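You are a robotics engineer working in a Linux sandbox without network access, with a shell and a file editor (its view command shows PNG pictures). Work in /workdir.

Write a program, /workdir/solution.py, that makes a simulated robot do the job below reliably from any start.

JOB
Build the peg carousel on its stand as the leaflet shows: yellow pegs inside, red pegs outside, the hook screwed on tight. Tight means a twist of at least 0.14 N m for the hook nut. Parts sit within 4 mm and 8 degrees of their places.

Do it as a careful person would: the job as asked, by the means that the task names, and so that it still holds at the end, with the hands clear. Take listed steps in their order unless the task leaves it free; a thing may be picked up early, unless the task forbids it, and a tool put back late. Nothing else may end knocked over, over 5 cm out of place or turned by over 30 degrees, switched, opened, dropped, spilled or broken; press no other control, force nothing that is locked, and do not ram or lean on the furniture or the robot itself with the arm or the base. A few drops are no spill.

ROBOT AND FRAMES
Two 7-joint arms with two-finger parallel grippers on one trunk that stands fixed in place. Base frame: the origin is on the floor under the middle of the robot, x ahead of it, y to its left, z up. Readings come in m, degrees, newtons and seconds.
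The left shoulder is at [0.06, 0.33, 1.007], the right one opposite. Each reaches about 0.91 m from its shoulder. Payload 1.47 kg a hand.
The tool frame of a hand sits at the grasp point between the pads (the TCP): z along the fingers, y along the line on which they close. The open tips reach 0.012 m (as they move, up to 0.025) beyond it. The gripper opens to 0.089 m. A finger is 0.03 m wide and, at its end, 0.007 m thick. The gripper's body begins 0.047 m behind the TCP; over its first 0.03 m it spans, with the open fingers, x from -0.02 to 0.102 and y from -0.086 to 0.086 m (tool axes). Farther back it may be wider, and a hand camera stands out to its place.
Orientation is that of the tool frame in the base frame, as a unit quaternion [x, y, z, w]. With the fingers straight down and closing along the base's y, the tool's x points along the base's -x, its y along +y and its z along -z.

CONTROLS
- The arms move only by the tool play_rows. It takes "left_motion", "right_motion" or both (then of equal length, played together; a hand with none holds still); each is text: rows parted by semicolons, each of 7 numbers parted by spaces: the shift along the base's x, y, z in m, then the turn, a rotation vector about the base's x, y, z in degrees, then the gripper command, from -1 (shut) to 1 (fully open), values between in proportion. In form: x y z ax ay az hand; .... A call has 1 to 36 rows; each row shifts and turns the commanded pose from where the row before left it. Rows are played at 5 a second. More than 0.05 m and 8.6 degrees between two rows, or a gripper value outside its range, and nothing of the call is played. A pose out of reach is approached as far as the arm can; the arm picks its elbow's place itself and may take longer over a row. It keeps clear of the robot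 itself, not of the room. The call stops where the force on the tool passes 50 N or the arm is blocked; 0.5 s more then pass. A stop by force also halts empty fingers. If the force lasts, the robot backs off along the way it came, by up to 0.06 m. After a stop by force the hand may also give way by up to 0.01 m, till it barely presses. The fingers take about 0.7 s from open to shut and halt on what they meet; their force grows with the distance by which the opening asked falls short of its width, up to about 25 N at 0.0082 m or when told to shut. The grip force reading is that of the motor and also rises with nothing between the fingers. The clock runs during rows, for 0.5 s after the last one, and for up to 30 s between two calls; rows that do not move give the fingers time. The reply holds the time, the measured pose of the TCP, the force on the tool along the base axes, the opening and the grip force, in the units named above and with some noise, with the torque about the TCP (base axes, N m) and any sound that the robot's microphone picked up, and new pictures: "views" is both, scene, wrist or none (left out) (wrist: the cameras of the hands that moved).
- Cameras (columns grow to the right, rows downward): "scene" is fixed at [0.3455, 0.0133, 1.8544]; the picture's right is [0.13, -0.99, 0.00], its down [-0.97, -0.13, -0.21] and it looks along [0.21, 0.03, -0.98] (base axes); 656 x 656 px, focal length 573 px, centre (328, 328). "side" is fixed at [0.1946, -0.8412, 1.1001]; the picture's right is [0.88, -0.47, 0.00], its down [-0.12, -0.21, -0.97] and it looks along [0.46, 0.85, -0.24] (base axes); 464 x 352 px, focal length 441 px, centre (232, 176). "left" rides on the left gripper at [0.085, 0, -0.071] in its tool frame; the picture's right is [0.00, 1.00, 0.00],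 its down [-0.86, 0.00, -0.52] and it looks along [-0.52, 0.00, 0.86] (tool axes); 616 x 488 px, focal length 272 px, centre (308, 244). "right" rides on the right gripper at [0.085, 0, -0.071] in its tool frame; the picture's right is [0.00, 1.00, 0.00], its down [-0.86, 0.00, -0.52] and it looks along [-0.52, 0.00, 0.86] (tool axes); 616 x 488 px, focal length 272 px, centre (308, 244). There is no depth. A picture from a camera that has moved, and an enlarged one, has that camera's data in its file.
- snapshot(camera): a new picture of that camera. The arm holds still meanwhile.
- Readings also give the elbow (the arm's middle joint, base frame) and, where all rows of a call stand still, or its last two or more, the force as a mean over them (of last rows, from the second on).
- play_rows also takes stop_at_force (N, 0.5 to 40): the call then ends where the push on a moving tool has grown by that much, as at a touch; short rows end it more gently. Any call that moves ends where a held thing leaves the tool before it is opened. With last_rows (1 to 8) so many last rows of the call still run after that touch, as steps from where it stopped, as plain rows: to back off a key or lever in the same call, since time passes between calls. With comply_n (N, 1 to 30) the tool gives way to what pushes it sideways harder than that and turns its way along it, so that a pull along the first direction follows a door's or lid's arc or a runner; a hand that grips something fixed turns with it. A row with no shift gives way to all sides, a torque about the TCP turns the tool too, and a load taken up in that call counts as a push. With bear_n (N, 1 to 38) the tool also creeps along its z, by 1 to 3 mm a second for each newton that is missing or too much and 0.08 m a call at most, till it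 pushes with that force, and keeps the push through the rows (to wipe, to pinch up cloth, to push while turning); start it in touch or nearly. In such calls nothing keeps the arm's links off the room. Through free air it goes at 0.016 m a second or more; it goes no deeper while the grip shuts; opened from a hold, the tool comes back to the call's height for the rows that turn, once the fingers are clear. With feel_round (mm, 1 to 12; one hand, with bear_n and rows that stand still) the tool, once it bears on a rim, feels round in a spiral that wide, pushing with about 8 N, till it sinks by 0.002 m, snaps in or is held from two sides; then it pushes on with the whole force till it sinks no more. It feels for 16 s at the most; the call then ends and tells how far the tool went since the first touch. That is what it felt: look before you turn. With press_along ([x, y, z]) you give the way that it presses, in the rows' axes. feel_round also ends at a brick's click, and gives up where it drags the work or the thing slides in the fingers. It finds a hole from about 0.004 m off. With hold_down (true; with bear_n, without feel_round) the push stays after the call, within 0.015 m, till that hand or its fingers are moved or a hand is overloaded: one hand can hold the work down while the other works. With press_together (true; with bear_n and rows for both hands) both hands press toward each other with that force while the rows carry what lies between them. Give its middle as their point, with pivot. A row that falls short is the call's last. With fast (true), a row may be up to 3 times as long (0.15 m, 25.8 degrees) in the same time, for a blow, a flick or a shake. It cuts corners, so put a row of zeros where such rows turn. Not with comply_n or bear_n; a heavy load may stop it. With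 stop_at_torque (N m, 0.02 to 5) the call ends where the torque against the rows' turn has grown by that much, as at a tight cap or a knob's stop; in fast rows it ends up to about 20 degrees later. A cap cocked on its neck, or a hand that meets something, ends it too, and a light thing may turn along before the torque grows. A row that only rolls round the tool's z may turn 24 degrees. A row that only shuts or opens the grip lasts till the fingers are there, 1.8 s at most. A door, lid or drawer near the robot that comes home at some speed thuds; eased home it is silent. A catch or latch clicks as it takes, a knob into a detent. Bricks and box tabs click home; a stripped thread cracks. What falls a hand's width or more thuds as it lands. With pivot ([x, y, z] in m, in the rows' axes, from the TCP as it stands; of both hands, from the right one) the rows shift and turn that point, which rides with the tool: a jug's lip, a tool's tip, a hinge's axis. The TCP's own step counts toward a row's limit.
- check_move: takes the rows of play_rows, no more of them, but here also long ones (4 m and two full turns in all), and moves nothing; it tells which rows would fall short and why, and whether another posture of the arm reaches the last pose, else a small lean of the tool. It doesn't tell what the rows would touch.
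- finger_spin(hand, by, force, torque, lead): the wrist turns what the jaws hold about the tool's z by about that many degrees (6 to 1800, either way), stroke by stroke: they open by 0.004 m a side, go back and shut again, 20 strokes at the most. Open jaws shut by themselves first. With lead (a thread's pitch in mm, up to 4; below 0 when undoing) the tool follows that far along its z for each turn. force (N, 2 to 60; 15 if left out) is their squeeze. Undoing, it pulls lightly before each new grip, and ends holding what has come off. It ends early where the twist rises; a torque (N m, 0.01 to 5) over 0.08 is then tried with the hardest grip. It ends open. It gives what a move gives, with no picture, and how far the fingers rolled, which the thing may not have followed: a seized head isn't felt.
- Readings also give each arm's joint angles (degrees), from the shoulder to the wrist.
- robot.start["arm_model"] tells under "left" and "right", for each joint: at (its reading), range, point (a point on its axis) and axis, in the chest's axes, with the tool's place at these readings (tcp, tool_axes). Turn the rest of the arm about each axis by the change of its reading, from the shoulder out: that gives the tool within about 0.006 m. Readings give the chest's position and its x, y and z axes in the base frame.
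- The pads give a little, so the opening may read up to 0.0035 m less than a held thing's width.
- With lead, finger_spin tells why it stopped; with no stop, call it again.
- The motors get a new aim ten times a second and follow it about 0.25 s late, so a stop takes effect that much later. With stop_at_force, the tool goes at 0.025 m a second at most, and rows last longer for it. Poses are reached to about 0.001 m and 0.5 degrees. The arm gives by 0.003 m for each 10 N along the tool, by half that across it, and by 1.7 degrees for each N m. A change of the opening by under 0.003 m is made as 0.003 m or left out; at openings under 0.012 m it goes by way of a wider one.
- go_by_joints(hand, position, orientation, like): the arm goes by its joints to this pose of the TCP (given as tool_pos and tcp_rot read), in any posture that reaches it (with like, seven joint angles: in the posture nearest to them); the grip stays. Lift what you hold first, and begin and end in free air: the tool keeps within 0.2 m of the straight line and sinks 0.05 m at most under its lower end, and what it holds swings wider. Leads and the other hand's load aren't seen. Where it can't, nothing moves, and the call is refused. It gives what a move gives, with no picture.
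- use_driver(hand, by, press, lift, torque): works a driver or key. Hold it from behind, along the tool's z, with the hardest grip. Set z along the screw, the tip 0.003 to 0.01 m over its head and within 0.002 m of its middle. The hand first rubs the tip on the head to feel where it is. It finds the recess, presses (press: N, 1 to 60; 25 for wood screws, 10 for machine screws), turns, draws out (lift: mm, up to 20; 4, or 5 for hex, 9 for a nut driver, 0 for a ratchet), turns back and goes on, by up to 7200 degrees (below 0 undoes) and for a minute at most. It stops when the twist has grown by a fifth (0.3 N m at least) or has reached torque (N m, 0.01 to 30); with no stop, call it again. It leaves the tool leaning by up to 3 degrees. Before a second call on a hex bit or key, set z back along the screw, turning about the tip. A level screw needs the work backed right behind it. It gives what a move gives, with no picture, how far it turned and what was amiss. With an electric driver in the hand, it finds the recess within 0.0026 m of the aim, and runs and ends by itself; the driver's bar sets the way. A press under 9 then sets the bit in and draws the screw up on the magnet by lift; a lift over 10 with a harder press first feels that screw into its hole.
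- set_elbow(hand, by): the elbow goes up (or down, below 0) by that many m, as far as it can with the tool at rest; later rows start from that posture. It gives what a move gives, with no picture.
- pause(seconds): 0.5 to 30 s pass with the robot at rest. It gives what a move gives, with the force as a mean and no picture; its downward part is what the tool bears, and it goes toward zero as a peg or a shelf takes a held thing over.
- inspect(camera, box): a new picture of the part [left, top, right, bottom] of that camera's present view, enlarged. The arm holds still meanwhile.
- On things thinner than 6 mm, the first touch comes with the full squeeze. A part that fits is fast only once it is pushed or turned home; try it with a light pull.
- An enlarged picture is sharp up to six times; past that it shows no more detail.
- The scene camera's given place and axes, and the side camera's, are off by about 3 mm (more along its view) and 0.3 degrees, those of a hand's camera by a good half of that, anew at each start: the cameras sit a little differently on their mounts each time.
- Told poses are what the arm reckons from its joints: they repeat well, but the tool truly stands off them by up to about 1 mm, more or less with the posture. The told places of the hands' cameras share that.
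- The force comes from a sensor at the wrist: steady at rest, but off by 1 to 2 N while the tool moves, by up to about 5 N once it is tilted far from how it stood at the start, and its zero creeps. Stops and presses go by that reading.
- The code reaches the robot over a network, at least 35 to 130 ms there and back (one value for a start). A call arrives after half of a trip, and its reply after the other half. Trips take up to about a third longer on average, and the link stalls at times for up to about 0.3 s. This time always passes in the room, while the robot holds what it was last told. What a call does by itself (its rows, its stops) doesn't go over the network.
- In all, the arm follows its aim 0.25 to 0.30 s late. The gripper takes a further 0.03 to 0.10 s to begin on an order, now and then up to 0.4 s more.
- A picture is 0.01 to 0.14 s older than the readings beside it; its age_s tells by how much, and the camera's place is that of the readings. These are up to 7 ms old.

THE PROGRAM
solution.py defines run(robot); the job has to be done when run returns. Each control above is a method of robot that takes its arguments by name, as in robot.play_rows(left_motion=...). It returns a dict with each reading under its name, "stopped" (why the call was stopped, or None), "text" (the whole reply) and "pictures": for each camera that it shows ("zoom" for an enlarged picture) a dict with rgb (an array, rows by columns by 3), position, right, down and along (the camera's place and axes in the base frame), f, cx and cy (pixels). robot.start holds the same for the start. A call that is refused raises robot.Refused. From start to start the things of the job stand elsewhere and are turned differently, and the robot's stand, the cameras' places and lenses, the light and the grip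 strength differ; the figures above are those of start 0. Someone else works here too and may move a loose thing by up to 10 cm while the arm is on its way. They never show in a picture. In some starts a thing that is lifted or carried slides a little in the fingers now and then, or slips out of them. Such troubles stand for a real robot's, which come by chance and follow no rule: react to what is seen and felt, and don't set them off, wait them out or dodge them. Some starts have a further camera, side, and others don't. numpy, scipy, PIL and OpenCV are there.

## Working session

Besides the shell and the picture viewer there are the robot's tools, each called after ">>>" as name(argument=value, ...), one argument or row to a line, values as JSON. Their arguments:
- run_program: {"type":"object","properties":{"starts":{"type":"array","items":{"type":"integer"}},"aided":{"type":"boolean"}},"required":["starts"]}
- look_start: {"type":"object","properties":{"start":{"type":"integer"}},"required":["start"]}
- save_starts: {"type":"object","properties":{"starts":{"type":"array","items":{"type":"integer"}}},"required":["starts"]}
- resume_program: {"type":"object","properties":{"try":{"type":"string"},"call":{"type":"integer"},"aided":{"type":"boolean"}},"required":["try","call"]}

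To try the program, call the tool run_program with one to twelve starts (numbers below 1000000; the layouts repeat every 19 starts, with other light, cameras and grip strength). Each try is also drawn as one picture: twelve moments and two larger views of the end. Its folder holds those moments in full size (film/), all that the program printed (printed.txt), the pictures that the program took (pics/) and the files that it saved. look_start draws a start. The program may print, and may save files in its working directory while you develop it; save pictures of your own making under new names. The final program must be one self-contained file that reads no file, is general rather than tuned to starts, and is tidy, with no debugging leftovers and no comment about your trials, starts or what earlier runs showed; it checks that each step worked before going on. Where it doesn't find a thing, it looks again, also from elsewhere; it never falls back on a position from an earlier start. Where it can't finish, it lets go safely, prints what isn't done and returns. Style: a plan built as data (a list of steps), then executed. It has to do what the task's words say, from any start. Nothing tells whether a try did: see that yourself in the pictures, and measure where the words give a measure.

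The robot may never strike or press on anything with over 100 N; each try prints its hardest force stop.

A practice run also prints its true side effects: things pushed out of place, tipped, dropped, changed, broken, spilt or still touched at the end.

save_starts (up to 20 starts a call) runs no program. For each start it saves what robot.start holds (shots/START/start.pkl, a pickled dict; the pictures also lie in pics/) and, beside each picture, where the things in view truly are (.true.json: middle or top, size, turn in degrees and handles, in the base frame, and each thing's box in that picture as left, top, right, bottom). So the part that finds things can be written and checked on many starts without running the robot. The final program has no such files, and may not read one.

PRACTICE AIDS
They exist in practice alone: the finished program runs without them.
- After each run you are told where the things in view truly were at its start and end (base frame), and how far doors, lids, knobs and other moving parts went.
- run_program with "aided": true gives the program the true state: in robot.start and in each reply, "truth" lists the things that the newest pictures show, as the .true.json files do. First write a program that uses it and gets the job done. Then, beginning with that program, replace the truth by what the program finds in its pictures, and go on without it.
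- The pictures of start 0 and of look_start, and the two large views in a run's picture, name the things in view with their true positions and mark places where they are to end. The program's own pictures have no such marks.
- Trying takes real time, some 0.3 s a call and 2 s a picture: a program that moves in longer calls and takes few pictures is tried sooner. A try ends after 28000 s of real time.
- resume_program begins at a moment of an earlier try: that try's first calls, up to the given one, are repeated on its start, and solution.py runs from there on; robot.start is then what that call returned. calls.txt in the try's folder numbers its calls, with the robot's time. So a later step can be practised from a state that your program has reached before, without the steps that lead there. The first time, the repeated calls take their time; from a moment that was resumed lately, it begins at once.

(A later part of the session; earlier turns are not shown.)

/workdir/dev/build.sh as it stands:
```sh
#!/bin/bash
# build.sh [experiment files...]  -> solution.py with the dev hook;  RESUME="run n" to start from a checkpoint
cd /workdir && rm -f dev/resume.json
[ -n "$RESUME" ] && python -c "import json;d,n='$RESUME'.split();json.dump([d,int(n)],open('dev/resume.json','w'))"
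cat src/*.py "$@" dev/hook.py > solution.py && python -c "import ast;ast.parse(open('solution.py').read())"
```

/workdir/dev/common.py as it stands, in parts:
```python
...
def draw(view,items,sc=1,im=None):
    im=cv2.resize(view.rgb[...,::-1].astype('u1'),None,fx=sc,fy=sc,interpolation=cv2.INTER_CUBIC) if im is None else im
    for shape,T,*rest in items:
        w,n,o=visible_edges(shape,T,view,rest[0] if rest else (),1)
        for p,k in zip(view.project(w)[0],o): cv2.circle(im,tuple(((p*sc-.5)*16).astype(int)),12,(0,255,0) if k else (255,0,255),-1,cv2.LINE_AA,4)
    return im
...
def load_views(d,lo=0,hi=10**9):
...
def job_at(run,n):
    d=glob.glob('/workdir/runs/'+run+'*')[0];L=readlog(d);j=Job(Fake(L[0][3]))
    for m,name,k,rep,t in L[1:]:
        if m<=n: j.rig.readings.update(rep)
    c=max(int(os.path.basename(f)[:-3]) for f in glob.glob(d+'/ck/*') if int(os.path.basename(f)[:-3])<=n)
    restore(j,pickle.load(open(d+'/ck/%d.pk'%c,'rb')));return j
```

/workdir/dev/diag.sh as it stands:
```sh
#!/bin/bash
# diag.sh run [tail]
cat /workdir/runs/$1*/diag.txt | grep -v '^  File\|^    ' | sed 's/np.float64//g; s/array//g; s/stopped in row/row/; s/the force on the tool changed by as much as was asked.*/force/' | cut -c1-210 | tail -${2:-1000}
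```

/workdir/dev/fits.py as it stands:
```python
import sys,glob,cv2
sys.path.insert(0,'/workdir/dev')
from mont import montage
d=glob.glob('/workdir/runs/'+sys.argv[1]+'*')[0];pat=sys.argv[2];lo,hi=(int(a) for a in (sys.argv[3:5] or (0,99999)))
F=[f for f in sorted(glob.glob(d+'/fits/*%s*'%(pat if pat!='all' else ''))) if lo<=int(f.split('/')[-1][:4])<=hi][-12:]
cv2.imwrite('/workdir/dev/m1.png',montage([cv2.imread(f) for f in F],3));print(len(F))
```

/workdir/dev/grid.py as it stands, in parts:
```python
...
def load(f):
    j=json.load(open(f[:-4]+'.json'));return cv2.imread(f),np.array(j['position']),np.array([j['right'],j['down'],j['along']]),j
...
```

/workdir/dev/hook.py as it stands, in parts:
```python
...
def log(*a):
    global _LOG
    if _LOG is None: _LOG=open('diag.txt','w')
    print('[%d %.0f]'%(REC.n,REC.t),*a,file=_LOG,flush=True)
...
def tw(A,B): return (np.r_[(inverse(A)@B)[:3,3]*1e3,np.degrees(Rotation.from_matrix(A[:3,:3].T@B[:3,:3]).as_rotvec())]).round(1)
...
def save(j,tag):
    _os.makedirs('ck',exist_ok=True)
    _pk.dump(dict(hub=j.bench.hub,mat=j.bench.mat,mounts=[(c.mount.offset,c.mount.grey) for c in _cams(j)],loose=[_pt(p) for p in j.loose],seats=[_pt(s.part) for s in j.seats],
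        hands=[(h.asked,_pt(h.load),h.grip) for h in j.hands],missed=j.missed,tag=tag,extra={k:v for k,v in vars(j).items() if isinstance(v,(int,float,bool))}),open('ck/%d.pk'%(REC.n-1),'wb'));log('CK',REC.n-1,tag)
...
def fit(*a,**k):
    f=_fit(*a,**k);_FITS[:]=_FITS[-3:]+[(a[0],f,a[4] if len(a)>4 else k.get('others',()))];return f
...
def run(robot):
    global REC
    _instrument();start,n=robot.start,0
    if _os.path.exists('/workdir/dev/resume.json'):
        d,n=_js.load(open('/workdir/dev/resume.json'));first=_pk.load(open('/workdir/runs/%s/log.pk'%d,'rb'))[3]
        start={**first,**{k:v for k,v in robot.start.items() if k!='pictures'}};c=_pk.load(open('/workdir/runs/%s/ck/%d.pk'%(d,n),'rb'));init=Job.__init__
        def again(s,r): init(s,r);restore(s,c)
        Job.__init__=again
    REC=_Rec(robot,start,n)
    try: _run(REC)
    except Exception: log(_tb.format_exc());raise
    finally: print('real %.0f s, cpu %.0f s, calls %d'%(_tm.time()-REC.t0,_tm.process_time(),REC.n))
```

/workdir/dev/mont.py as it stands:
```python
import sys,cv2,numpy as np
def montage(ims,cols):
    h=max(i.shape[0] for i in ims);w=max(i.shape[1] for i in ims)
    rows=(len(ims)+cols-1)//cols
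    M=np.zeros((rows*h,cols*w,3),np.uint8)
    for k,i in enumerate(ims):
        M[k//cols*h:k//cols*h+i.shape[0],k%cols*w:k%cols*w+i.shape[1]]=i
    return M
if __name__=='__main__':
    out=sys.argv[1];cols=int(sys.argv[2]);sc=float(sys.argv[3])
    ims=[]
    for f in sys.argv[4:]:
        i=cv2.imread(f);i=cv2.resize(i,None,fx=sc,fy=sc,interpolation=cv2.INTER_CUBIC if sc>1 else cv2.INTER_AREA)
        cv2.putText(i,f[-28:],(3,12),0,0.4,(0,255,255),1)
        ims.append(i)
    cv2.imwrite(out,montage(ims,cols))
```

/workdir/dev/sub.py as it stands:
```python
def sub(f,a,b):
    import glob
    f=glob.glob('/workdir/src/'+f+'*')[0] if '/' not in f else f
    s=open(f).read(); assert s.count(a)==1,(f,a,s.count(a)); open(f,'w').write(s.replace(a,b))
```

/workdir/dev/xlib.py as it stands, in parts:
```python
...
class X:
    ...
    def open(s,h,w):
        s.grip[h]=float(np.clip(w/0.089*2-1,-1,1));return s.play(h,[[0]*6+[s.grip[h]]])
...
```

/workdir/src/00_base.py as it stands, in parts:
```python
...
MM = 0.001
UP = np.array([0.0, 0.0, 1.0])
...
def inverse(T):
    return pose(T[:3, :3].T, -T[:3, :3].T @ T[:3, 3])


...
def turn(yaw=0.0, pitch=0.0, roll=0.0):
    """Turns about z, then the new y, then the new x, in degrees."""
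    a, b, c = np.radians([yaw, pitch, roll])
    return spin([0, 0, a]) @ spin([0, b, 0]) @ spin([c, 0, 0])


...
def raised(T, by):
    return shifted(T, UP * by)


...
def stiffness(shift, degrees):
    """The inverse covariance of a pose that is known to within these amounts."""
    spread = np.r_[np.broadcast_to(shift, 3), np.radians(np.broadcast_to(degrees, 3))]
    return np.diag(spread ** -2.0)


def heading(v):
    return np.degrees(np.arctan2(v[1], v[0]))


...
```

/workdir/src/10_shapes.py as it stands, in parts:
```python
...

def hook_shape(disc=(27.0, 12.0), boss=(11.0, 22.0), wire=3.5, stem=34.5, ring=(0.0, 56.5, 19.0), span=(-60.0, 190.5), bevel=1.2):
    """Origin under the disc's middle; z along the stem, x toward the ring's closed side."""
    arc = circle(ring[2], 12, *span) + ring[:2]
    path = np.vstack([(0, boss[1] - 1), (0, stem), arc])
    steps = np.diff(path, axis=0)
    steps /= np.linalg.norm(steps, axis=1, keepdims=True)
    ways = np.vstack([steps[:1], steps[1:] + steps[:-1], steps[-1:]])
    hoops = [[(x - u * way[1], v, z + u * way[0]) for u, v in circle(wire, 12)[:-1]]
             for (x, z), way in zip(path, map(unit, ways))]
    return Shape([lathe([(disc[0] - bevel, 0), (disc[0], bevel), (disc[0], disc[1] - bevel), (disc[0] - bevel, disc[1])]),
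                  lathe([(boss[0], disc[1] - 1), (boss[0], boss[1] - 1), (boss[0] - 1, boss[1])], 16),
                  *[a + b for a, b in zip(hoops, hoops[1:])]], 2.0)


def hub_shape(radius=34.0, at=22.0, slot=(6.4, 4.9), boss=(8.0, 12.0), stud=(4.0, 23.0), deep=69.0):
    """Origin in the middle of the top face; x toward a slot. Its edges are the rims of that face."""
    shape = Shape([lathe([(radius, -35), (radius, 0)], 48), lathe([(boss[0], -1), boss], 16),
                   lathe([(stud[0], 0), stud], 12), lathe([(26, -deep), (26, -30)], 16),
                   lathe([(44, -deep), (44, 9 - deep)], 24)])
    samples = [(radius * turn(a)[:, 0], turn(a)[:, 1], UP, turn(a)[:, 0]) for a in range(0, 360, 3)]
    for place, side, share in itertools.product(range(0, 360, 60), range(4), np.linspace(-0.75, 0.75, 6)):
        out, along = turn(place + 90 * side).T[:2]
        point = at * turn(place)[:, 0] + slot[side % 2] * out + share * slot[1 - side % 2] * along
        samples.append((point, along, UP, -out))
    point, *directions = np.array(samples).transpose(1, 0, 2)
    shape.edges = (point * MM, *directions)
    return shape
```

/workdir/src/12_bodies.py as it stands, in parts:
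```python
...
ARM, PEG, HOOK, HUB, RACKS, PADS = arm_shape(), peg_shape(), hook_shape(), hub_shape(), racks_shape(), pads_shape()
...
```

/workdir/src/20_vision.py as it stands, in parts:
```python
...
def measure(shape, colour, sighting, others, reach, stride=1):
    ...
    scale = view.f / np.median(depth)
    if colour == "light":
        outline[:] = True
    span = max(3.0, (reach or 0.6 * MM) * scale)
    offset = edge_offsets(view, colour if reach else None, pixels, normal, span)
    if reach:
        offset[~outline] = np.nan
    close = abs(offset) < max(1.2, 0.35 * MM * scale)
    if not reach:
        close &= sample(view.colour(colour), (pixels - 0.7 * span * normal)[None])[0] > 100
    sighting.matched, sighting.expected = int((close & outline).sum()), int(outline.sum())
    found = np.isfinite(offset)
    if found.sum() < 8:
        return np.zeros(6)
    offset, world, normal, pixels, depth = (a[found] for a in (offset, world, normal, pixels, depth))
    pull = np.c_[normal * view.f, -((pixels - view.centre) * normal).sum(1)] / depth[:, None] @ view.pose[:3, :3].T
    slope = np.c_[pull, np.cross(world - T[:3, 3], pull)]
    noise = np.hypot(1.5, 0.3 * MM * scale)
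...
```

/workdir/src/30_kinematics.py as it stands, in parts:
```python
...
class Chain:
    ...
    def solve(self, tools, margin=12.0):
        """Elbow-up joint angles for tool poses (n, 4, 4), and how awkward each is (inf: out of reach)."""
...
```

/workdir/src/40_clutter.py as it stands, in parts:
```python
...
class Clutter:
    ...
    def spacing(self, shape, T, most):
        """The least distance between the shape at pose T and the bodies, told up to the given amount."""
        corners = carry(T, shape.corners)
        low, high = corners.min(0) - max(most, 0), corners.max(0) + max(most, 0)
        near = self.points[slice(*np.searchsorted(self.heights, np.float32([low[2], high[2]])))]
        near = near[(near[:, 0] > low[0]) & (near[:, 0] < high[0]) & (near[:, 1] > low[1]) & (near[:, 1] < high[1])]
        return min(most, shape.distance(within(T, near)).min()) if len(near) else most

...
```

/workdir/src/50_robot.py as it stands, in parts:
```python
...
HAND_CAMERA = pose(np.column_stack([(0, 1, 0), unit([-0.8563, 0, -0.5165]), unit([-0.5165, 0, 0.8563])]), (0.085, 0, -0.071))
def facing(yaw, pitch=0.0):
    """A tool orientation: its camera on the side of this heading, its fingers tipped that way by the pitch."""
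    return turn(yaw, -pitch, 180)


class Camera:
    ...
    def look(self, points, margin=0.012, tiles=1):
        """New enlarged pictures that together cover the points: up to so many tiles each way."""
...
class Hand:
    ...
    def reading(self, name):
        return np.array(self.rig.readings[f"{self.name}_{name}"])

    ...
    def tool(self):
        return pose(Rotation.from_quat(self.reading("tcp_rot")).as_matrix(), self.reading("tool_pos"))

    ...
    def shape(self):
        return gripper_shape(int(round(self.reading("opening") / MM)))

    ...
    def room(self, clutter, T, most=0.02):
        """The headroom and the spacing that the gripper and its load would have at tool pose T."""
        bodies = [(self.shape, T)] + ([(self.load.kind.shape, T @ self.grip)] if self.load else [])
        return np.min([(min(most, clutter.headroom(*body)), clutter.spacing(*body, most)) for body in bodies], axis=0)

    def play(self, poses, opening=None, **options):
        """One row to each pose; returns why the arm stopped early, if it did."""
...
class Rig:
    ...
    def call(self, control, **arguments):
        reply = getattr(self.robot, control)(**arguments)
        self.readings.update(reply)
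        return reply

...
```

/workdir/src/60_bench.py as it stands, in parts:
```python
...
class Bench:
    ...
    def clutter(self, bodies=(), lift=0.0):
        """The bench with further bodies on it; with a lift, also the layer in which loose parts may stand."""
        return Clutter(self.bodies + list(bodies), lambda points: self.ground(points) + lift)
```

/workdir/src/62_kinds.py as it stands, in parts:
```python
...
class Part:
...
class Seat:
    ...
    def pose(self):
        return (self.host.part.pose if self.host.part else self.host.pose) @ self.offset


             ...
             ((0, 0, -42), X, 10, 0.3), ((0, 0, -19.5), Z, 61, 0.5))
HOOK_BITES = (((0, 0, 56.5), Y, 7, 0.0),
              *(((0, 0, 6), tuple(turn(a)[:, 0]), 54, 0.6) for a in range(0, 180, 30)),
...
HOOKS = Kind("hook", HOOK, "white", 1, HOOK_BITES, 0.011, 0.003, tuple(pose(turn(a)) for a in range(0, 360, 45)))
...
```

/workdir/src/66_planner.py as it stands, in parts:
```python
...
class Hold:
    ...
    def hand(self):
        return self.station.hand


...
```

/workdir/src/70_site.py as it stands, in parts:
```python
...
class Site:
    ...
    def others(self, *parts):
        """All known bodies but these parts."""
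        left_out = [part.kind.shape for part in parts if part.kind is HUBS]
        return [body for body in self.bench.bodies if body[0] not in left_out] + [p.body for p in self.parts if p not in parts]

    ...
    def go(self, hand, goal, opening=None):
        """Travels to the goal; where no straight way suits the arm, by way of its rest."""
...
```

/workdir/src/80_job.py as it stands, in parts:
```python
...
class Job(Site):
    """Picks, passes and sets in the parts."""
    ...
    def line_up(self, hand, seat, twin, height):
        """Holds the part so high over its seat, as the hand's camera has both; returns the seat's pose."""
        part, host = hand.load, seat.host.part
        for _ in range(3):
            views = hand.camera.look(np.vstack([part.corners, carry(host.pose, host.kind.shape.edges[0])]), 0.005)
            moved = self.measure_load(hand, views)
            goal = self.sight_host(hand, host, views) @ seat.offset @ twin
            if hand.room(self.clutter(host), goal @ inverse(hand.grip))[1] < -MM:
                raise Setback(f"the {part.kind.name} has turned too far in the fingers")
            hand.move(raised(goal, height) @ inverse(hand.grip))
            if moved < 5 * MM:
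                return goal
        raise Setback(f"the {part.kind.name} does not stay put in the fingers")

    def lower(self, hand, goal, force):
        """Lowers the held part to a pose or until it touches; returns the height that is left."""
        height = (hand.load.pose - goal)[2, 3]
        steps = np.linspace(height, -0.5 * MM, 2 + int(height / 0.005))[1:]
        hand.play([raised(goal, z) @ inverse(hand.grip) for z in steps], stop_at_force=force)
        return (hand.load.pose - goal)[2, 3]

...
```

```bash
cd /workdir && python - <<'E'
exec(open('dev/sub.py').read())
sub('10','wire=3.5, stem=34.5, ring=(0.0, 56.5, 19.0)','wire=4.0, stem=35.0, ring=(0.0, 57.0, 19.0)')
sub('62','((0, 0, 56.5), Y, 7, 0.0)','((0, 0, 57), Y, 8, 0.0)')
sub('80','''            if hand.room(self.clutter(host), goal @ inverse(hand.grip))[1] < -MM:
''','''            if self.clutter().spacing(hand.shape, raised(goal, seat.kind.slack) @ inverse(hand.grip), MM) < -MM:
''')
E
cat > dev/x7.py <<'E'
def st(j,h,tag):
    r=j.rig.call('pause',seconds=0.5)
    log(tag,'z %.2f'%((h.tool@h.grip-j.bench.hub)[2,3]*1e3),'F',h.reading('contact_force'),'T',h.reading('torque'),'q7',h.reading('joint angles')[6],'op',h.reading('opening'))
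def run(robot):
    j=Job(robot);hand=j.rig.hands['right']
    seat=j.groups['the stud'][0]
    R=pose(facing(160),(0,0,0))@hand.grip
    twin=pose(turn(heading(R[:,0])-heading(seat.pose[:,0])))
    j.go(hand,raised(seat.pose@twin,.020)@inverse(hand.grip))
    goal=j.line_up(hand,seat,twin,.018)
    save(j,'over stud');log(goal,hand.reading('joint angles'))
    st(j,hand,'free')
    j.lower(hand,goal,3)
    st(j,hand,'touch')
    hand.camera.look(hand.load.corners);j.rig.call('inspect',camera='side',box=[150,100,330,260])
    save(j,'on stud')
    for k in range(6):
        T=hand.tool
        hand.play([T@pose(turn(8*(i+1))) for i in range(6)],bear_n=4,stop_at_torque=0.1)
        log(j.rig.readings['text'][:600]) if k==0 else 0
        st(j,hand,'turned')
    hand.camera.look(hand.load.corners);j.rig.call('inspect',camera='side',box=[150,100,330,260])
    save(j,'turned')
E
RESUME="011_start0 218" dev/build.sh dev/x7.py; cp runs/010_start0/log.pk /tmp/l.pk; sed -i "s#first=_pk.load(open('/workdir/runs/%s/log.pk'%d,'rb'))\[3\]#first=_pk.load(open('/workdir/runs/%s/log.pk'%d,'rb'))[3]#" dev/hook.py; python - <<'E'
exec(open('/workdir/dev/common.py').read())
j=job_at('011',218);h=j.rig.hands['right']
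for yaw in range(-180,181,30):
    q,a=h.chain.solve(pose(facing(yaw),(.68,-.01,.9))[None],0);print(yaw,q[0].round(),a.round(1))
E
```

```text
-180 [  25.   55.    6.   45.   -5.   80. -151.] [1.3]
-150 [ 32.  56. -12.  45.  10.  80. 174.] [2.4]
-120 [ 25.  55.   6.  45.  -5.  80. 149.] [1.2]
-90 [ 25.  55.   6.  45.  -5.  80. 119.] [0.6]
-60 [25. 55.  6. 45. -5. 80. 89.] [0.6]
-30 [25. 55.  6. 45. -5. 80. 59.] [0.6]
0 [25. 55.  6. 45. -5. 80. 29.] [0.6]
30 [25. 55.  6. 45. -5. 80. -1.] [0.6]
60 [ 25.  55.   6.  45.  -5.  80. -31.] [0.6]
90 [ 25.  55.   6.  45.  -5.  80. -61.] [0.6]
120 [ 25.  55.   6.  45.  -5.  80. -91.] [0.6]
150 [  25.   55.    6.   45.   -5.   80. -121.] [0.6]
180 [  25.   55.    6.   45.   -5.   80. -151.] [1.3]
```

>>> resume_program(
  try="011_start0",
  call=18,
)

```text
start 0: the program crashed; ended at 41 s after 1 calls; force stops 0; side effects: none; picture: runs/012_start0/film.png
truly, at the start (base frame, m): carousel arm middle [0.788, 0.211, 0.756], turned 65.0 degrees; hanging peg middle [0.485, -0.372, 0.77], turned -31.0 degrees; hanging peg middle [0.663, -0.309, 0.779], turned 42.0 degrees; carousel arm middle [0.531, 0.239, 0.754], turned 161.0 degrees; hanging peg middle [0.718, -0.161, 0.779], turned -52.0 degrees; hanging peg middle [0.737, -0.261, 0.779], turned 159.0 degrees; carousel arm middle [0.712, 0.311, 0.771], turned 6.0 degrees; hanging peg middle [0.62, -0.43, 0.779], turned -54.0 degrees; hanging peg middle [0.523, -0.034, 0.779], turned 48.0 degrees; carousel arm middle [0.675, 0.258, 0.768], turned 0.0 degrees; hanging peg middle [0.58, -0.419, 0.779], turned -84.0 degrees; hanging peg middle [0.542, -0.294, 0.779], turned 74.0 degrees; carousel arm middle [0.613, 0.421, 0.756], turned 172.0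 degrees; hanging peg middle [0.732, -0.113, 0.779], turned 92.0 degrees; hanging peg middle [0.744, -0.329, 0.779], turned -150.0 degrees; carousel arm middle [0.626, 0.107, 0.756], turned 12.0 degrees
truly, at the end (base frame, m): carousel arm middle [0.788, 0.211, 0.756], turned 65.0 degrees; hanging peg middle [0.485, -0.372, 0.77], turned -31.0 degrees; hanging peg middle [0.663, -0.309, 0.779], turned 42.0 degrees; carousel arm middle [0.531, 0.239, 0.754], turned 161.0 degrees; hanging peg middle [0.718, -0.161, 0.779], turned -52.0 degrees; hanging peg middle [0.737, -0.261, 0.779], turned 159.0 degrees; carousel arm middle [0.712, 0.311, 0.771], turned 6.0 degrees; hanging peg middle [0.62, -0.43, 0.779], turned -54.0 degrees; hanging peg middle [0.523, -0.034, 0.779], turned 48.0 degrees; carousel arm middle [0.675, 0.258, 0.768], turned 0.0 degrees; hanging peg middle [0.58, -0.419, 0.779], turned -84.0 degrees; hanging peg middle [0.542, -0.294, 0.779], turned 74.0 degrees; carousel arm middle [0.613, 0.421, 0.756], turned 172.0 degrees; hanging peg middle [0.732, -0.113, 0.779], turned 92.0 degrees; hanging peg middle [0.744, -0.329, 0.779], turned -150.0 degrees; carousel arm middle [0.626, 0.107, 0.756], turned 12.0 degrees
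real 7 s, cpu 1 s, calls 220
Traceback (most recent call last):
  File "solution.py", line 2001, in run
    try: _run(REC)
         ~~~~^^^^^
  File "solution.py", line 1891, in run
    j.go(hand,raised(seat.pose@twin,.020)@inverse(hand.grip))
    ~~~~^^^^^^^^^^^^^^^^^^^^^^^^^^^^^^^^^^^^^^^^^^^^^^^^^^^^^
  File "solution.py", line 1953, in g
    try: r=f(s,*a,**k)
           ~^^^^^^^^^^
  File "solution.py", line 1544, in go
    hand.travel(goal, self.airspace(hand), opening)
    ~~~~~~~~~~~^^^^^^^^^^^^^^^^^^^^^^^^^^^^^^^^^^^^
  File "solution.py", line 937, in travel
    stopped = self.play(eased(path) + [goal], opening)
  File "solution.py", line 858, in play
    raise Setback(f"the {lost.kind.name} slipped out of the fingers")
<run_path>.Setback: the hook slipped out of the fingers
```

```bash
cd /workdir && head -5 runs/011_start0/calls.txt | cut -c1-150; tail -3 runs/011_start0/calls.txt | cut -c1-150
```

```text
1 3.1 s go_by_joints
2 6.0 s go_by_joints
3 6.1 s inspect
4 6.4 s inspect
5 10.9 s play_rows
218 413.2 s play_rows
219 416.4 s play_rows
220 416.5 s inspect
```

>>> resume_program(
  try="011_start0",
  call=218,
)

```text
start 0: the program crashed; ended at 424 s after 6 calls; force stops 0; side effects: carousel hook is still touched; picture: runs/013_start0/film.png
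truly, at the start (base frame, m): carousel arm middle [0.788, 0.211, 0.756], turned 65.0 degrees; hanging peg middle [0.485, -0.372, 0.77], turned -31.0 degrees; hanging peg middle [0.663, -0.309, 0.779], turned 42.0 degrees; carousel arm middle [0.531, 0.239, 0.754], turned 161.0 degrees; hanging peg middle [0.718, -0.161, 0.779], turned -52.0 degrees; hanging peg middle [0.737, -0.261, 0.779], turned 159.0 degrees; carousel arm middle [0.712, 0.311, 0.771], turned 6.0 degrees; hanging peg middle [0.62, -0.43, 0.779], turned -54.0 degrees; hanging peg middle [0.523, -0.034, 0.779], turned 48.0 degrees; carousel arm middle [0.675, 0.258, 0.768], turned 0.0 degrees; hanging peg middle [0.58, -0.419, 0.779], turned -84.0 degrees; hanging peg middle [0.542, -0.294, 0.779], turned 74.0 degrees; carousel arm middle [0.613, 0.421, 0.756], turned 172.0 degrees; hanging peg middle [0.732, -0.113, 0.779], turned 92.0 degrees; hanging peg middle [0.744, -0.329, 0.779], turned -150.0 degrees; carousel arm middle [0.626, 0.107, 0.756], turned 12.0 degrees
truly, at the end (base frame, m): carousel arm middle [0.616, -0.048, 0.814], turned -150.0 degrees; hanging peg middle [0.485, -0.372, 0.77], turned -31.0 degrees; hanging peg middle [0.663, -0.309, 0.779], turned 42.0 degrees; carousel arm middle [0.615, 0.026, 0.813], turned 150.0 degrees; hanging peg middle [0.718, -0.161, 0.779], turned -52.0 degrees; hanging peg middle [0.737, -0.261, 0.779], turned 159.0 degrees; carousel arm middle [0.68, -0.085, 0.814], turned -90.0 degrees; hanging peg middle [0.62, -0.43, 0.779], turned -54.0 degrees; hanging peg middle [0.523, -0.034, 0.779], turned 48.0 degrees; carousel arm middle [0.679, 0.064, 0.814], turned 90.0 degrees; hanging peg middle [0.58, -0.419, 0.779], turned -84.0 degrees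; hanging peg middle [0.542, -0.294, 0.779], turned 74.0 degrees; carousel arm middle [0.745, -0.047, 0.814], turned -30.0 degrees; hanging peg middle [0.732, -0.113, 0.779], turned 92.0 degrees; hanging peg middle [0.744, -0.329, 0.779], turned -150.0 degrees; carousel arm middle [0.744, 0.028, 0.813], turned 30.0 degrees
real 20 s, cpu 1 s, calls 225
Traceback (most recent call last):
  File "solution.py", line 2001, in run
    try: _run(REC)
         ~~~~^^^^^
  File "solution.py", line 1892, in run
    goal=j.line_up(hand,seat,twin,.018)
  File "solution.py", line 1953, in g
    try: r=f(s,*a,**k)
           ~^^^^^^^^^^
  File "solution.py", line 1804, in line_up
    goal = self.sight_host(hand, host, views) @ seat.offset @ twin
           ~~~~~~~~~~~~~~~^^^^^^^^^^^^^^^^^^^
  File "solution.py", line 1796, in sight_host
    raise Setback(f"the {host.kind.name} is not where it was")
<run_path>.Setback: the hub is not where it was
```

```bash
cd /workdir && rm -rf runs/012_start0; dev/diag.sh 013;  python dev/fits.py 013 all 200 260
```

```text
[221 420]    in hand 0.82 [-1.6 -0.5 -0.6  0.2 -1.5 -0.1]
[225 424] SETBACK in line_up : the hub is not where it was
[225 424] Traceback (most recent call last):
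<run_path>.Setback: the hub is not where it was

1
```

```bash
cd /workdir && cat > dev/t_hub.py <<'E'
exec(open('/workdir/dev/common.py').read())
j=job_at('011',218);h=j.rig.hands['right']
ims=[]
for d in ('011','013'):
  rig,V=load_views(glob.glob('/workdir/runs/'+d+'*')[0],219)
  for v in V:
    v.mount=h.camera.mount;tool=v.told@inverse(HAND_CAMERA)
    oth=j.others(j.hub.part)+[(HOOK,tool@h.grip)]
    f=fit(HUB,'light',j.bench.hub,[v],oth,(3,2,1,0,0,0),stiffness(1*MM,(.2,.2,.5)),doubt=.1*MM)
    print(v.n,round(f.score,2),f.expected,tw(j.bench.hub,f.pose))
    for s in j.seats[:6]:
        g=fit(ARM,'blue',s.part.pose,[v],j.others(s.part)+[(HOOK,tool@h.grip)],(3,2,1,0,0,0),stiffness(1*MM,(.5,1,2)),doubt=.1*MM)
        print('   arm',round(g.score,2),g.expected,((g.pose-s.part.pose)[:3,3]*1e3).round(1),((g.pose-s.pose)[:3,3]*1e3).round(1))
    ims.append(draw(v,[(HUB,f.pose,oth)]))
cv2.imwrite('dev/m1.png',np.hstack(ims))
E
python dev/t_hub.py
```

```text
220 0.6 40 [-1.1 -0.9  0.5 -0.  -0.   0. ]
   arm 0.85 28 [ 1.1 -2.   0. ] [ 1.   0.3 -0.7]
   arm 0.97 181 [-0.8 -1.4 -0. ] [-2.2 -1.8  0.3]
   arm 0.82 177 [-0.3 -2.3  0.8] [-1.2 -2.2  0.3]
   arm 0.95 100 [-1.1 -1.2 -0.4] [-1.5 -0.7  0.3]
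   arm 0.0 0 [0. 0. 0.] [ 0.2 -1.7  1.2]
   arm 0.92 99 [-0.3 -3.   0.6] [-0.1 -1.6  0.6]
220 0.25 31 [-0.6 -1.5  0.6  0.   0.  -0. ]
   arm 0.38 190 [0.6 0.1 0.2] [ 0.4  2.3 -0.5]
   arm 0.85 35 [-0.3 -0.5 -0.2] [-1.7 -0.9  0.1]
   arm 0.61 155 [ 1.6 -1.4  1.3] [ 0.7 -1.3  0.8]
   arm 0.85 125 [ 1.1 -1.  -0.6] [ 0.7 -0.4  0. ]
   arm 0.84 63 [-0.2 -0.9  0.1] [-0.  -2.6  1.3]
   arm 0.0 0 [0. 0. 0.] [0.3 1.4 0.1]
222 0.44 47 [-0.5 -0.9 -0.2 -0.   0.   0. ]
   arm 0.84 38 [ 1.2 -2.2  0.3] [ 1.1  0.  -0.4]
   arm 0.68 29 [ 0.6 -0.7 -0.2] [-0.8 -1.1  0.2]
   arm 0.0 0 [0. 0. 0.] [-0.9  0.  -0.5]
   arm 0.59 29 [ 0.2  0.  -0.2] [-0.1  0.5  0.5]
   arm 0.73 36 [-0.5 -0.1 -0.3] [-0.3 -1.7  0.9]
   arm 0.0 12 [-0. -0. -0.] [0.3 1.4 0.1]
224 0.42 52 [-0.7 -1.3 -0.4 -0.   0.  -0. ]
   arm 0.16 44 [ 0.3 -1.  -0.1] [ 0.2  1.3 -0.8]
   arm 0.53 25 [-0.4 -0.6 -0.3] [-1.7 -1.   0. ]
   arm 0.47 27 [1.2 0.  0.3] [ 0.3  0.  -0.2]
   arm 0.62 32 [ 0.1 -0.1 -0.2] [-0.2  0.5  0.5]
   arm 0.81 38 [-0.5 -0.3 -0. ] [-0.3 -2.   1.2]
   arm 0.0 18 [0.1 0.1 0.1] [0.4 1.4 0.1]
```

View /workdir/dev/m1.png

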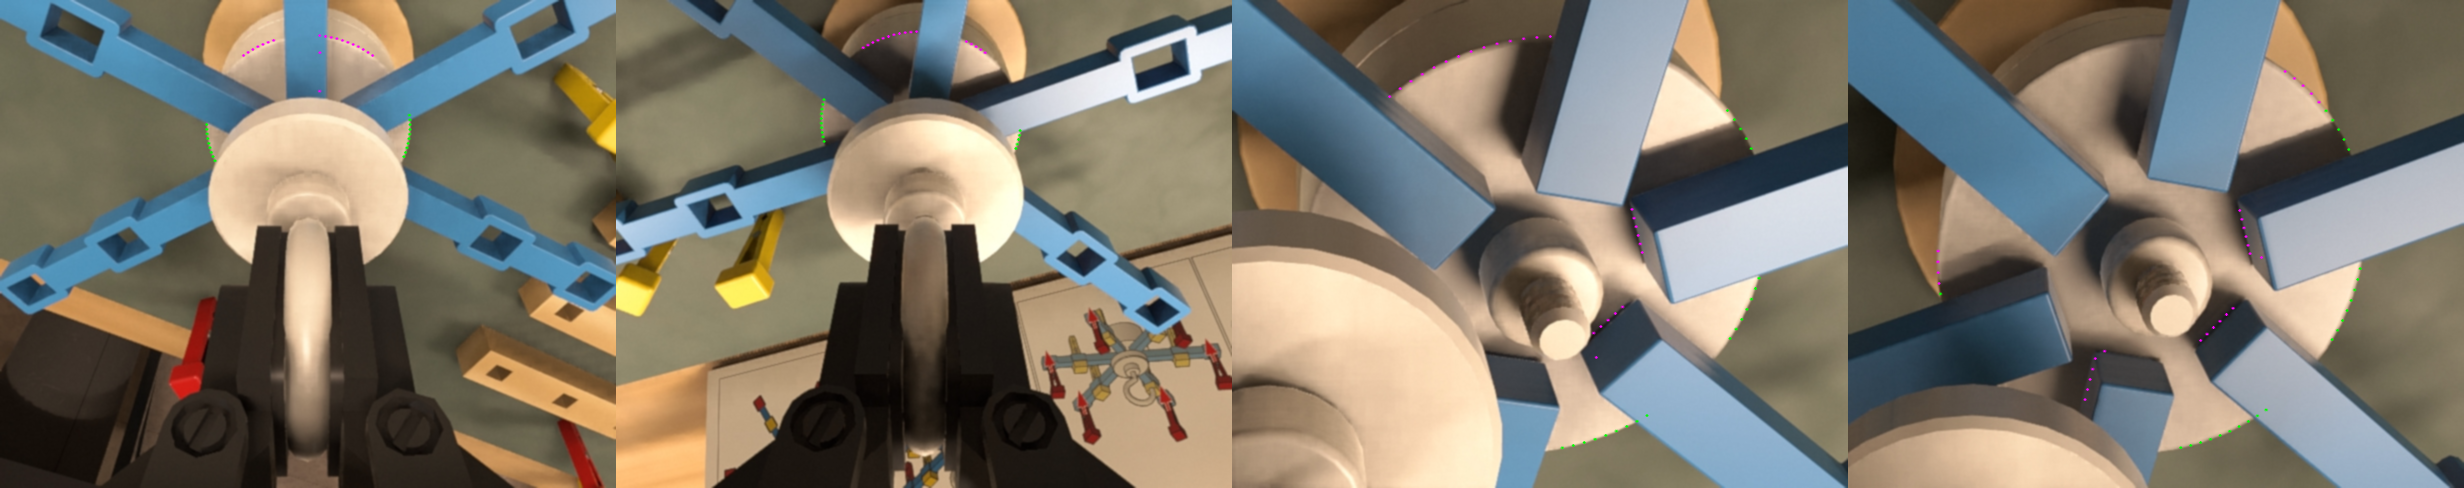

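```bash
cd /workdir && python - <<'E'
exec(open('dev/sub.py').read())
sub('10','''    samples = [(radius * turn(a)[:, 0], turn(a)[:, 1], UP, turn(a)[:, 0]) for a in range(0, 360, 3)]
''','''    samples = [(turn(a) @ (r, 0, z), turn(a)[:, 1], UP, turn(a)[:, 0])
               for r, z, step in ((radius, 0, 3), (*boss, 15), (*stud, 20)) for a in range(0, 360, step)]
''')
sub('10','Its edges are the rims of that face.','Its edges are the rims that face up.')
sub('20','''    if not reach:
        close &=''','''    if not reach and colour != "light":
        close &=''')
E
cat > dev/t_hub.py <<'E'
exec(open('/workdir/dev/common.py').read())
j=job_at('011',218);h=j.rig.hands['right']
ims=[]
for d in ('011','013'):
  rig,V=load_views(glob.glob('/workdir/runs/'+d+'*')[0],219)
  for v in V:
    v.mount=h.camera.mount;tool=v.told@inverse(HAND_CAMERA)
    oth=j.others(j.hub.part)+[(HOOK,tool@h.grip)]
    f=fit(HUB,'light',j.bench.hub,[v],oth,(3,2,1,0,0,0),stiffness(1*MM,(.2,.2,.5)),doubt=.1*MM)
    print(v.n,round(f.score,2),f.expected,tw(j.bench.hub,f.pose))
    ims.append(draw(v,[(HUB,f.pose,oth)]))
    if v.n>220:
      for b,s in itertools.product((11,12,13),(22,23,24,25)):
        f=fit(hub_shape(boss=(8,b),stud=(4,s)),'light',j.bench.hub,[v],oth,(3,2,1,0,0,0),stiffness(1*MM,(.2,.2,.5)),doubt=.1*MM);print('  ',b,s,round(f.score,2),end='')
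      print()
cv2.imwrite('dev/m1.png',np.hstack(ims[2:]))
E
python dev/t_hub.py
```

```text
220 0.6 40 [-1.1 -0.9  0.5 -0.  -0.   0. ]
220 0.78 31 [-0.6 -1.5  0.6  0.   0.  -0. ]
222 0.68 86 [-0.4 -0.8 -0.4 -0.  -0.  -0.1]
   11 22 0.74   11 23 0.75   11 24 0.81   11 25 0.74   12 22 0.7   12 23 0.68   12 24 0.72   12 25 0.7   13 22 0.57   13 23 0.67   13 24 0.75   13 25 0.69
224 0.6 83 [-0.5 -1.1 -0.5 -0.   0.   0. ]
   11 22 0.68   11 23 0.65   11 24 0.64   11 25 0.65   12 22 0.51   12 23 0.6   12 24 0.59   12 25 0.62   13 22 0.54   13 23 0.49   13 24 0.53   13 25 0.56
```

View /workdir/dev/m1.png

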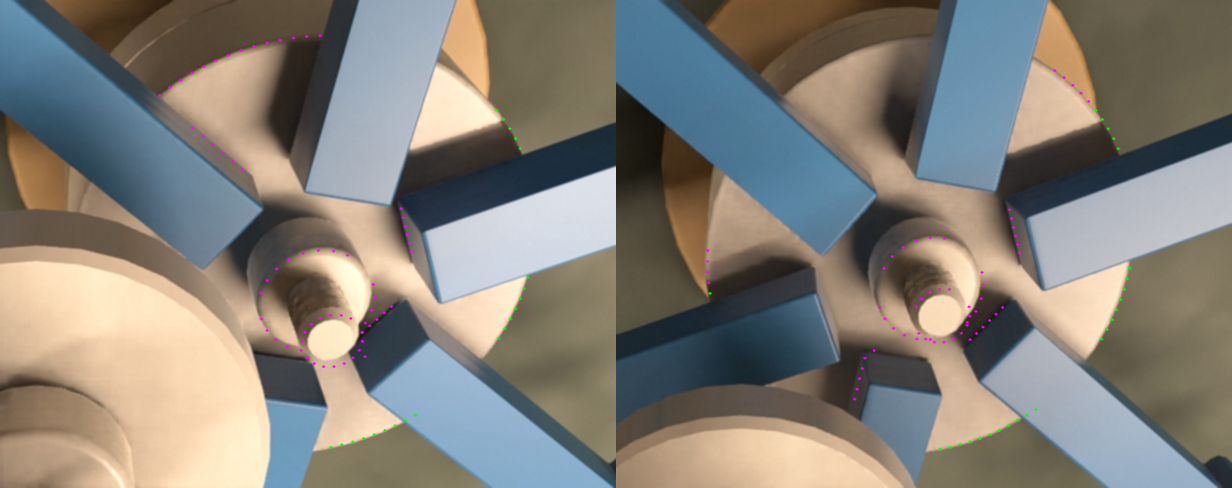

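```bash
cd /workdir && python - <<'E'
exec(open('dev/sub.py').read())
sub('10','''    samples = [(turn(a) @ (r, 0, z), turn(a)[:, 1], UP, turn(a)[:, 0])
               for r, z, step in ((radius, 0, 3), (*boss, 15), (*stud, 20)) for a in range(0, 360, step)]
''','''    samples = [(radius * turn(a)[:, 0], turn(a)[:, 1], UP, turn(a)[:, 0]) for a in range(0, 360, 3)]
''')
sub('10','Its edges are the rims that face up.','Its edges are the rims of that face.')
E
RESUME="011_start0 218" dev/build.sh dev/x7.py
```

```text
(no output)
```

>>> resume_program(
  try="011_start0",
  call=218,
)

```text
start 0: the program ran to its end; ended at 444 s after 24 calls; force stops 0; side effects: carousel hook is still touched; picture: runs/014_start0/film.png
truly, at the start (base frame, m): carousel arm middle [0.788, 0.211, 0.756], turned 65.0 degrees; hanging peg middle [0.485, -0.372, 0.77], turned -31.0 degrees; hanging peg middle [0.663, -0.309, 0.779], turned 42.0 degrees; carousel arm middle [0.531, 0.239, 0.754], turned 161.0 degrees; hanging peg middle [0.718, -0.161, 0.779], turned -52.0 degrees; hanging peg middle [0.737, -0.261, 0.779], turned 159.0 degrees; carousel arm middle [0.712, 0.311, 0.771], turned 6.0 degrees; hanging peg middle [0.62, -0.43, 0.779], turned -54.0 degrees; hanging peg middle [0.523, -0.034, 0.779], turned 48.0 degrees; carousel arm middle [0.675, 0.258, 0.768], turned 0.0 degrees; hanging peg middle [0.58, -0.419, 0.779], turned -84.0 degrees; hanging peg middle [0.542, -0.294, 0.779], turned 74.0 degrees; carousel arm middle [0.613, 0.421, 0.756], turned 172.0 degrees; hanging peg middle [0.732, -0.113, 0.779], turned 92.0 degrees; hanging peg middle [0.744, -0.329, 0.779], turned -150.0 degrees; carousel arm middle [0.626, 0.107, 0.756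], turned 12.0 degrees
truly, at the end (base frame, m): carousel arm middle [0.614, -0.044, 0.814], turned -153.0 degrees; hanging peg middle [0.485, -0.372, 0.77], turned -31.0 degrees; hanging peg middle [0.663, -0.309, 0.779], turned 42.0 degrees; carousel arm middle [0.618, 0.03, 0.815], turned 147.0 degrees; hanging peg middle [0.718, -0.161, 0.779], turned -52.0 degrees; hanging peg middle [0.737, -0.261, 0.779], turned 159.0 degrees; carousel arm middle [0.677, -0.084, 0.813], turned -93.0 degrees; hanging peg middle [0.62, -0.43, 0.779], turned -54.0 degrees; hanging peg middle [0.523, -0.034, 0.779], turned 48.0 degrees; carousel arm middle [0.684, 0.064, 0.815], turned 87.0 degrees; hanging peg middle [0.58, -0.419, 0.779], turned -84.0 degrees; hanging peg middle [0.542, -0.294, 0.779], turned 74.0 degrees; carousel arm middle [0.743, -0.05, 0.813], turned -33.0 degrees; hanging peg middle [0.732, -0.113, 0.779], turned 92.0 degrees; hanging peg middle [0.744, -0.329, 0.779], turned -150.0 degrees; carousel arm middle [0.746, 0.024, 0.813], turned 27.0 degrees
real 79 s, cpu 1 s, calls 243
```

```bash
cd /workdir && cat runs/014*/diag.txt | cut -c1-400
```

```text
[221 420]    in hand 0.81 [-1.6 -0.6 -0.3  0.2 -1.4  0. ]
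[224 423]    lined up 0.85 [-0.6  1.1 -0.   0.   0.   0. ] left [ 0.4 -0.6 17.1  0.   0.1  0.4]
[224 423] CK 223 over stud
[224 423] [[-0.9398 -0.3417 -0.0001  0.6804]
 [ 0.3417 -0.9398  0.0003 -0.011 ]
 [-0.0002  0.0003  1.      0.8295]
 [ 0.      0.      0.      1.    ]] [  13.4   63.2   43.3   36.5  -36.7   89.1 -122.9]
[225 424] free z 29.59 F [-0.1  0.3  0.3] T [-0.05 -0.01  0.  ] q7 -122.9 op 0.008
[226 426]    stop: stopped in row 4 (right hand): the force on the tool changed by as much as was asked; the commanded pose now lies on the row's line, as far along as t
[226 426]    lowered, left 9.6 [ 0.3  0.4 -0.1] [-0.06 -0.02 -0.01]
[227 427] touch z 21.59 F [0.7 0.5 0.1] T [-0.11 -0.12 -0.01] q7 -122.3 op 0.008
[229 427] CK 228 on stud
[230 429] t: 428.7
left_tool_pos: [0.3285, 0.5112, 1.0078]
left_tcp_rot: [1.0, 0.002, 0.001, 0.0]
left_contact_force: [-0.3, 0.3, -0.5]
left_torque: [-0.06, -0.04, 0.0]
left_opening: 0.0243
left_grasp_force: 0.1
left_joint angles: [-20.9, -30.8, -10.9, 138.1, -5.7, 72.2, -28.3]
left_elbow: [-0.0431, 0.3019, 1.2851]
right_tool_pos: [0.681, -0.0106, 0.9029]
right_tcp_rot: [0.562, 0.827, 0.002, -0.012]
right_contact_force: [0.2, 1.3, 4.1]
right_torque: [0.05, -0.14, 0.03]
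right_opening: 0.008
right_grasp_force: 24.9
right_joint angles: [13.8, 61.2, 37.0, 39.9, -30.5, 85.7, -75.2]
right_elbow: [0.3211, -0.2
[231 430] turned z 21.20 F [0.1 0.8 4.3] T [-0.01 -0.12  0.02] q7 -75.1 op 0.008
[233 433] turned z 21.32 F [0.  1.  4.2] T [-0.15 -0.18  0.  ] q7 -28.7 op 0.008
[235 436] turned z 21.34 F [1.  0.  4.2] T [-0.16 -0.21  0.02] q7 17.2 op 0.008
[237 438] turned z 21.16 F [ 0.8 -1.5  4.3] T [-0.33 -0.15  0.01] q7 63.6 op 0.008
[239 441] turned z 20.77 F [-0.1 -0.8  3.7] T [-0.27 -0.04  0.01] q7 109.2 op 0.008
[241 444] turned z 20.64 F [-0.3 -0.4  4.6] T [-0.23 -0.05  0.02] q7 154.8 op 0.008
[243 444] CK 242 turned
```

```bash
cd /workdir && ls runs/014*/pics | tail -12; python - <<'E'
import cv2,glob,numpy as np
f=sorted(glob.glob('/workdir/runs/014*/pics/*.png'))[-4:]
ims=[cv2.imread(x) for x in f];ims=[cv2.resize(i,(int(i.shape[1]*420/i.shape[0]),420)) for i in ims]
cv2.imwrite('/workdir/dev/m1.png',np.vstack([np.hstack(ims[:2]),np.hstack(ims[2:])]))
E
```

```text
257_zoom.json
257_zoom.png
259_zoom.json
259_zoom.png
264_zoom.json
264_zoom.png
265_zoom.json
265_zoom.png
279_zoom.json
279_zoom.png
280_zoom.json
280_zoom.png
```

View /workdir/dev/m1.png

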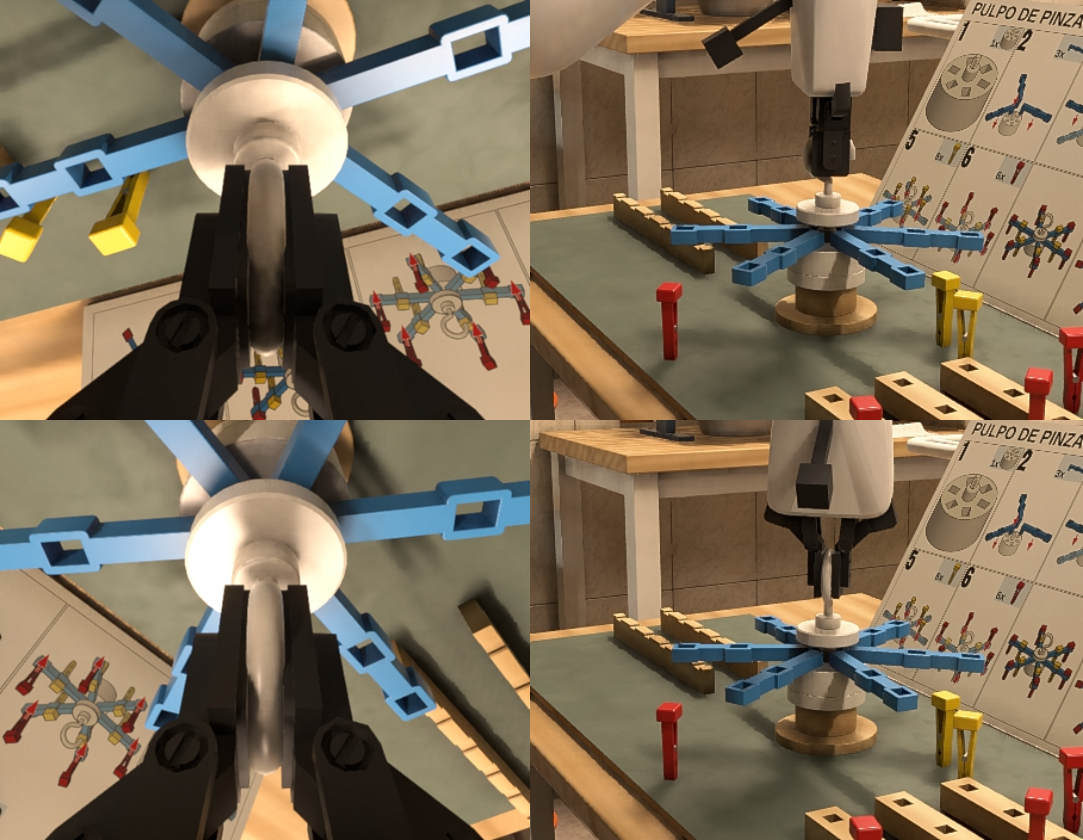

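```bash
cd /workdir && cat > dev/x8.py <<'E'
def st(j,h,tag):
    log(tag,'xyz',((h.tool-j.bench.hub)[:3,3]*1e3).round(1),'F',h.reading('contact_force'),'T',h.reading('torque'),'q',h.reading('joint angles')[[2,3,6]],'op',h.reading('opening'))
def see(j,h,yaw):
    hook=Part(HOOKS,pose(turn(yaw),(0.6804,-0.011,h.tool[2,3]-.0638))@pose(FL))
    V=h.camera.look(np.vstack([hook.corners]+[s.part.corners for s in j.seats[:6]]),0.0)
    f=fit(HOOK,'white',hook.pose,V,[],(3,2,1,0,0),stiffness((1*MM,1*MM,3*MM),(1,1,3)),doubt=.1*MM)
    ys=[]
    for s in j.seats[:6]:
        g=fit(ARM,'blue',s.part.pose,V,j.others(s.part)+[(HOOK,f.pose)],(6,4,3,2,1,0,0,0),stiffness(1*MM,(1,1,4)),doubt=.1*MM)
        if g.score>.6 and g.expected>60: s.part.pose=g.pose;ys.append(tw(s.pose,g.pose)[4:].tolist())
    log('   hook %.2f'%f.score,((f.pose-j.bench.hub)[:3,3]*1e3).round(1),ys)
def run(robot):
    global FL
    j=Job(robot);hand=j.rig.hands['right']
    FL=turn(heading((hand.tool@hand.grip)[:,0])-heading(hand.tool[:,0]))
    hand.load=None
    yaw=heading(hand.tool[:,0]);z=hand.tool[2,3]
    at=lambda y,z:pose(facing(y),(0.6804,-0.011,z))
    for k in range(20):
        hand.play([at(yaw,z)]*3,0.06)
        hand.play([at(yaw+22.5*(i+1),z) for i in range(8)]+[at(yaw+180,z)])
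        if k%4==0: see(j,hand,yaw+180)
        hand.play([],0.0)
        st(j,hand,'shut');save(j,'shut %d'%k)
        n=24 if k<10 else 36
        s=hand.play([at(yaw+180-180*(i+1)/n,z-.000625*(i+1)/n) for i in range(n)],stop_at_torque=0.06)
        st(j,hand,'turned %d'%k);z-=.000625
        if s: break
    j.rig.call('pause',seconds=1);st(j,hand,'paused');see(j,hand,heading(hand.tool[:,0]))
    save(j,'end')
E
RESUME="014_start0 242" dev/build.sh dev/x8.py
```

```text
(no output)
```

>>> resume_program(
  try="014_start0",
  call=242,
)

```text
start 0: the program ran to its end; ended at 584 s after 49 calls; force stops 0; side effects: carousel hook is still touched; picture: runs/015_start0/film.png
truly, at the start (base frame, m): carousel arm middle [0.788, 0.211, 0.756], turned 65.0 degrees; hanging peg middle [0.485, -0.372, 0.77], turned -31.0 degrees; hanging peg middle [0.663, -0.309, 0.779], turned 42.0 degrees; carousel arm middle [0.531, 0.239, 0.754], turned 161.0 degrees; hanging peg middle [0.718, -0.161, 0.779], turned -52.0 degrees; hanging peg middle [0.737, -0.261, 0.779], turned 159.0 degrees; carousel arm middle [0.712, 0.311, 0.771], turned 6.0 degrees; hanging peg middle [0.62, -0.43, 0.779], turned -54.0 degrees; hanging peg middle [0.523, -0.034, 0.779], turned 48.0 degrees; carousel arm middle [0.675, 0.258, 0.768], turned 0.0 degrees; hanging peg middle [0.58, -0.419, 0.779], turned -84.0 degrees; hanging peg middle [0.542, -0.294, 0.779], turned 74.0 degrees; carousel arm middle [0.613, 0.421, 0.756], turned 172.0 degrees; hanging peg middle [0.732, -0.113, 0.779], turned 92.0 degrees; hanging peg middle [0.744, -0.329, 0.779], turned -150.0 degrees; carousel arm middle [0.626, 0.107, 0.756], turned 12.0 degrees
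truly, at the end (base frame, m): carousel arm middle [0.613, -0.043, 0.815], turned -154.0 degrees; hanging peg middle [0.485, -0.372, 0.77], turned -31.0 degrees; hanging peg middle [0.663, -0.309, 0.779], turned 42.0 degrees; carousel arm middle [0.619, 0.032, 0.815], turned 146.0 degrees; hanging peg middle [0.718, -0.161, 0.779], turned -52.0 degrees; hanging peg middle [0.737, -0.261, 0.779], turned 159.0 degrees; carousel arm middle [0.674, -0.084, 0.814], turned -95.0 degrees; hanging peg middle [0.62, -0.43, 0.779], turned -54.0 degrees; hanging peg middle [0.523, -0.034, 0.779], turned 48.0 degrees; carousel arm middle [0.687, 0.064, 0.815], turned 85.0 degrees; hanging peg middle [0.58, -0.419, 0.779], turned -84.0 degrees; hanging peg middle [0.542, -0.294, 0.779], turned 74.0 degrees; carousel arm middle [0.741, -0.052, 0.814], turned -34.0 degrees; hanging peg middle [0.732, -0.113, 0.779], turned 92.0 degrees; hanging peg middle [0.744, -0.329, 0.779], turned -150.0 degrees; carousel arm middle [0.747, 0.022, 0.815], turned 26.0 degrees
real 371 s, cpu 1 s, calls 292
```

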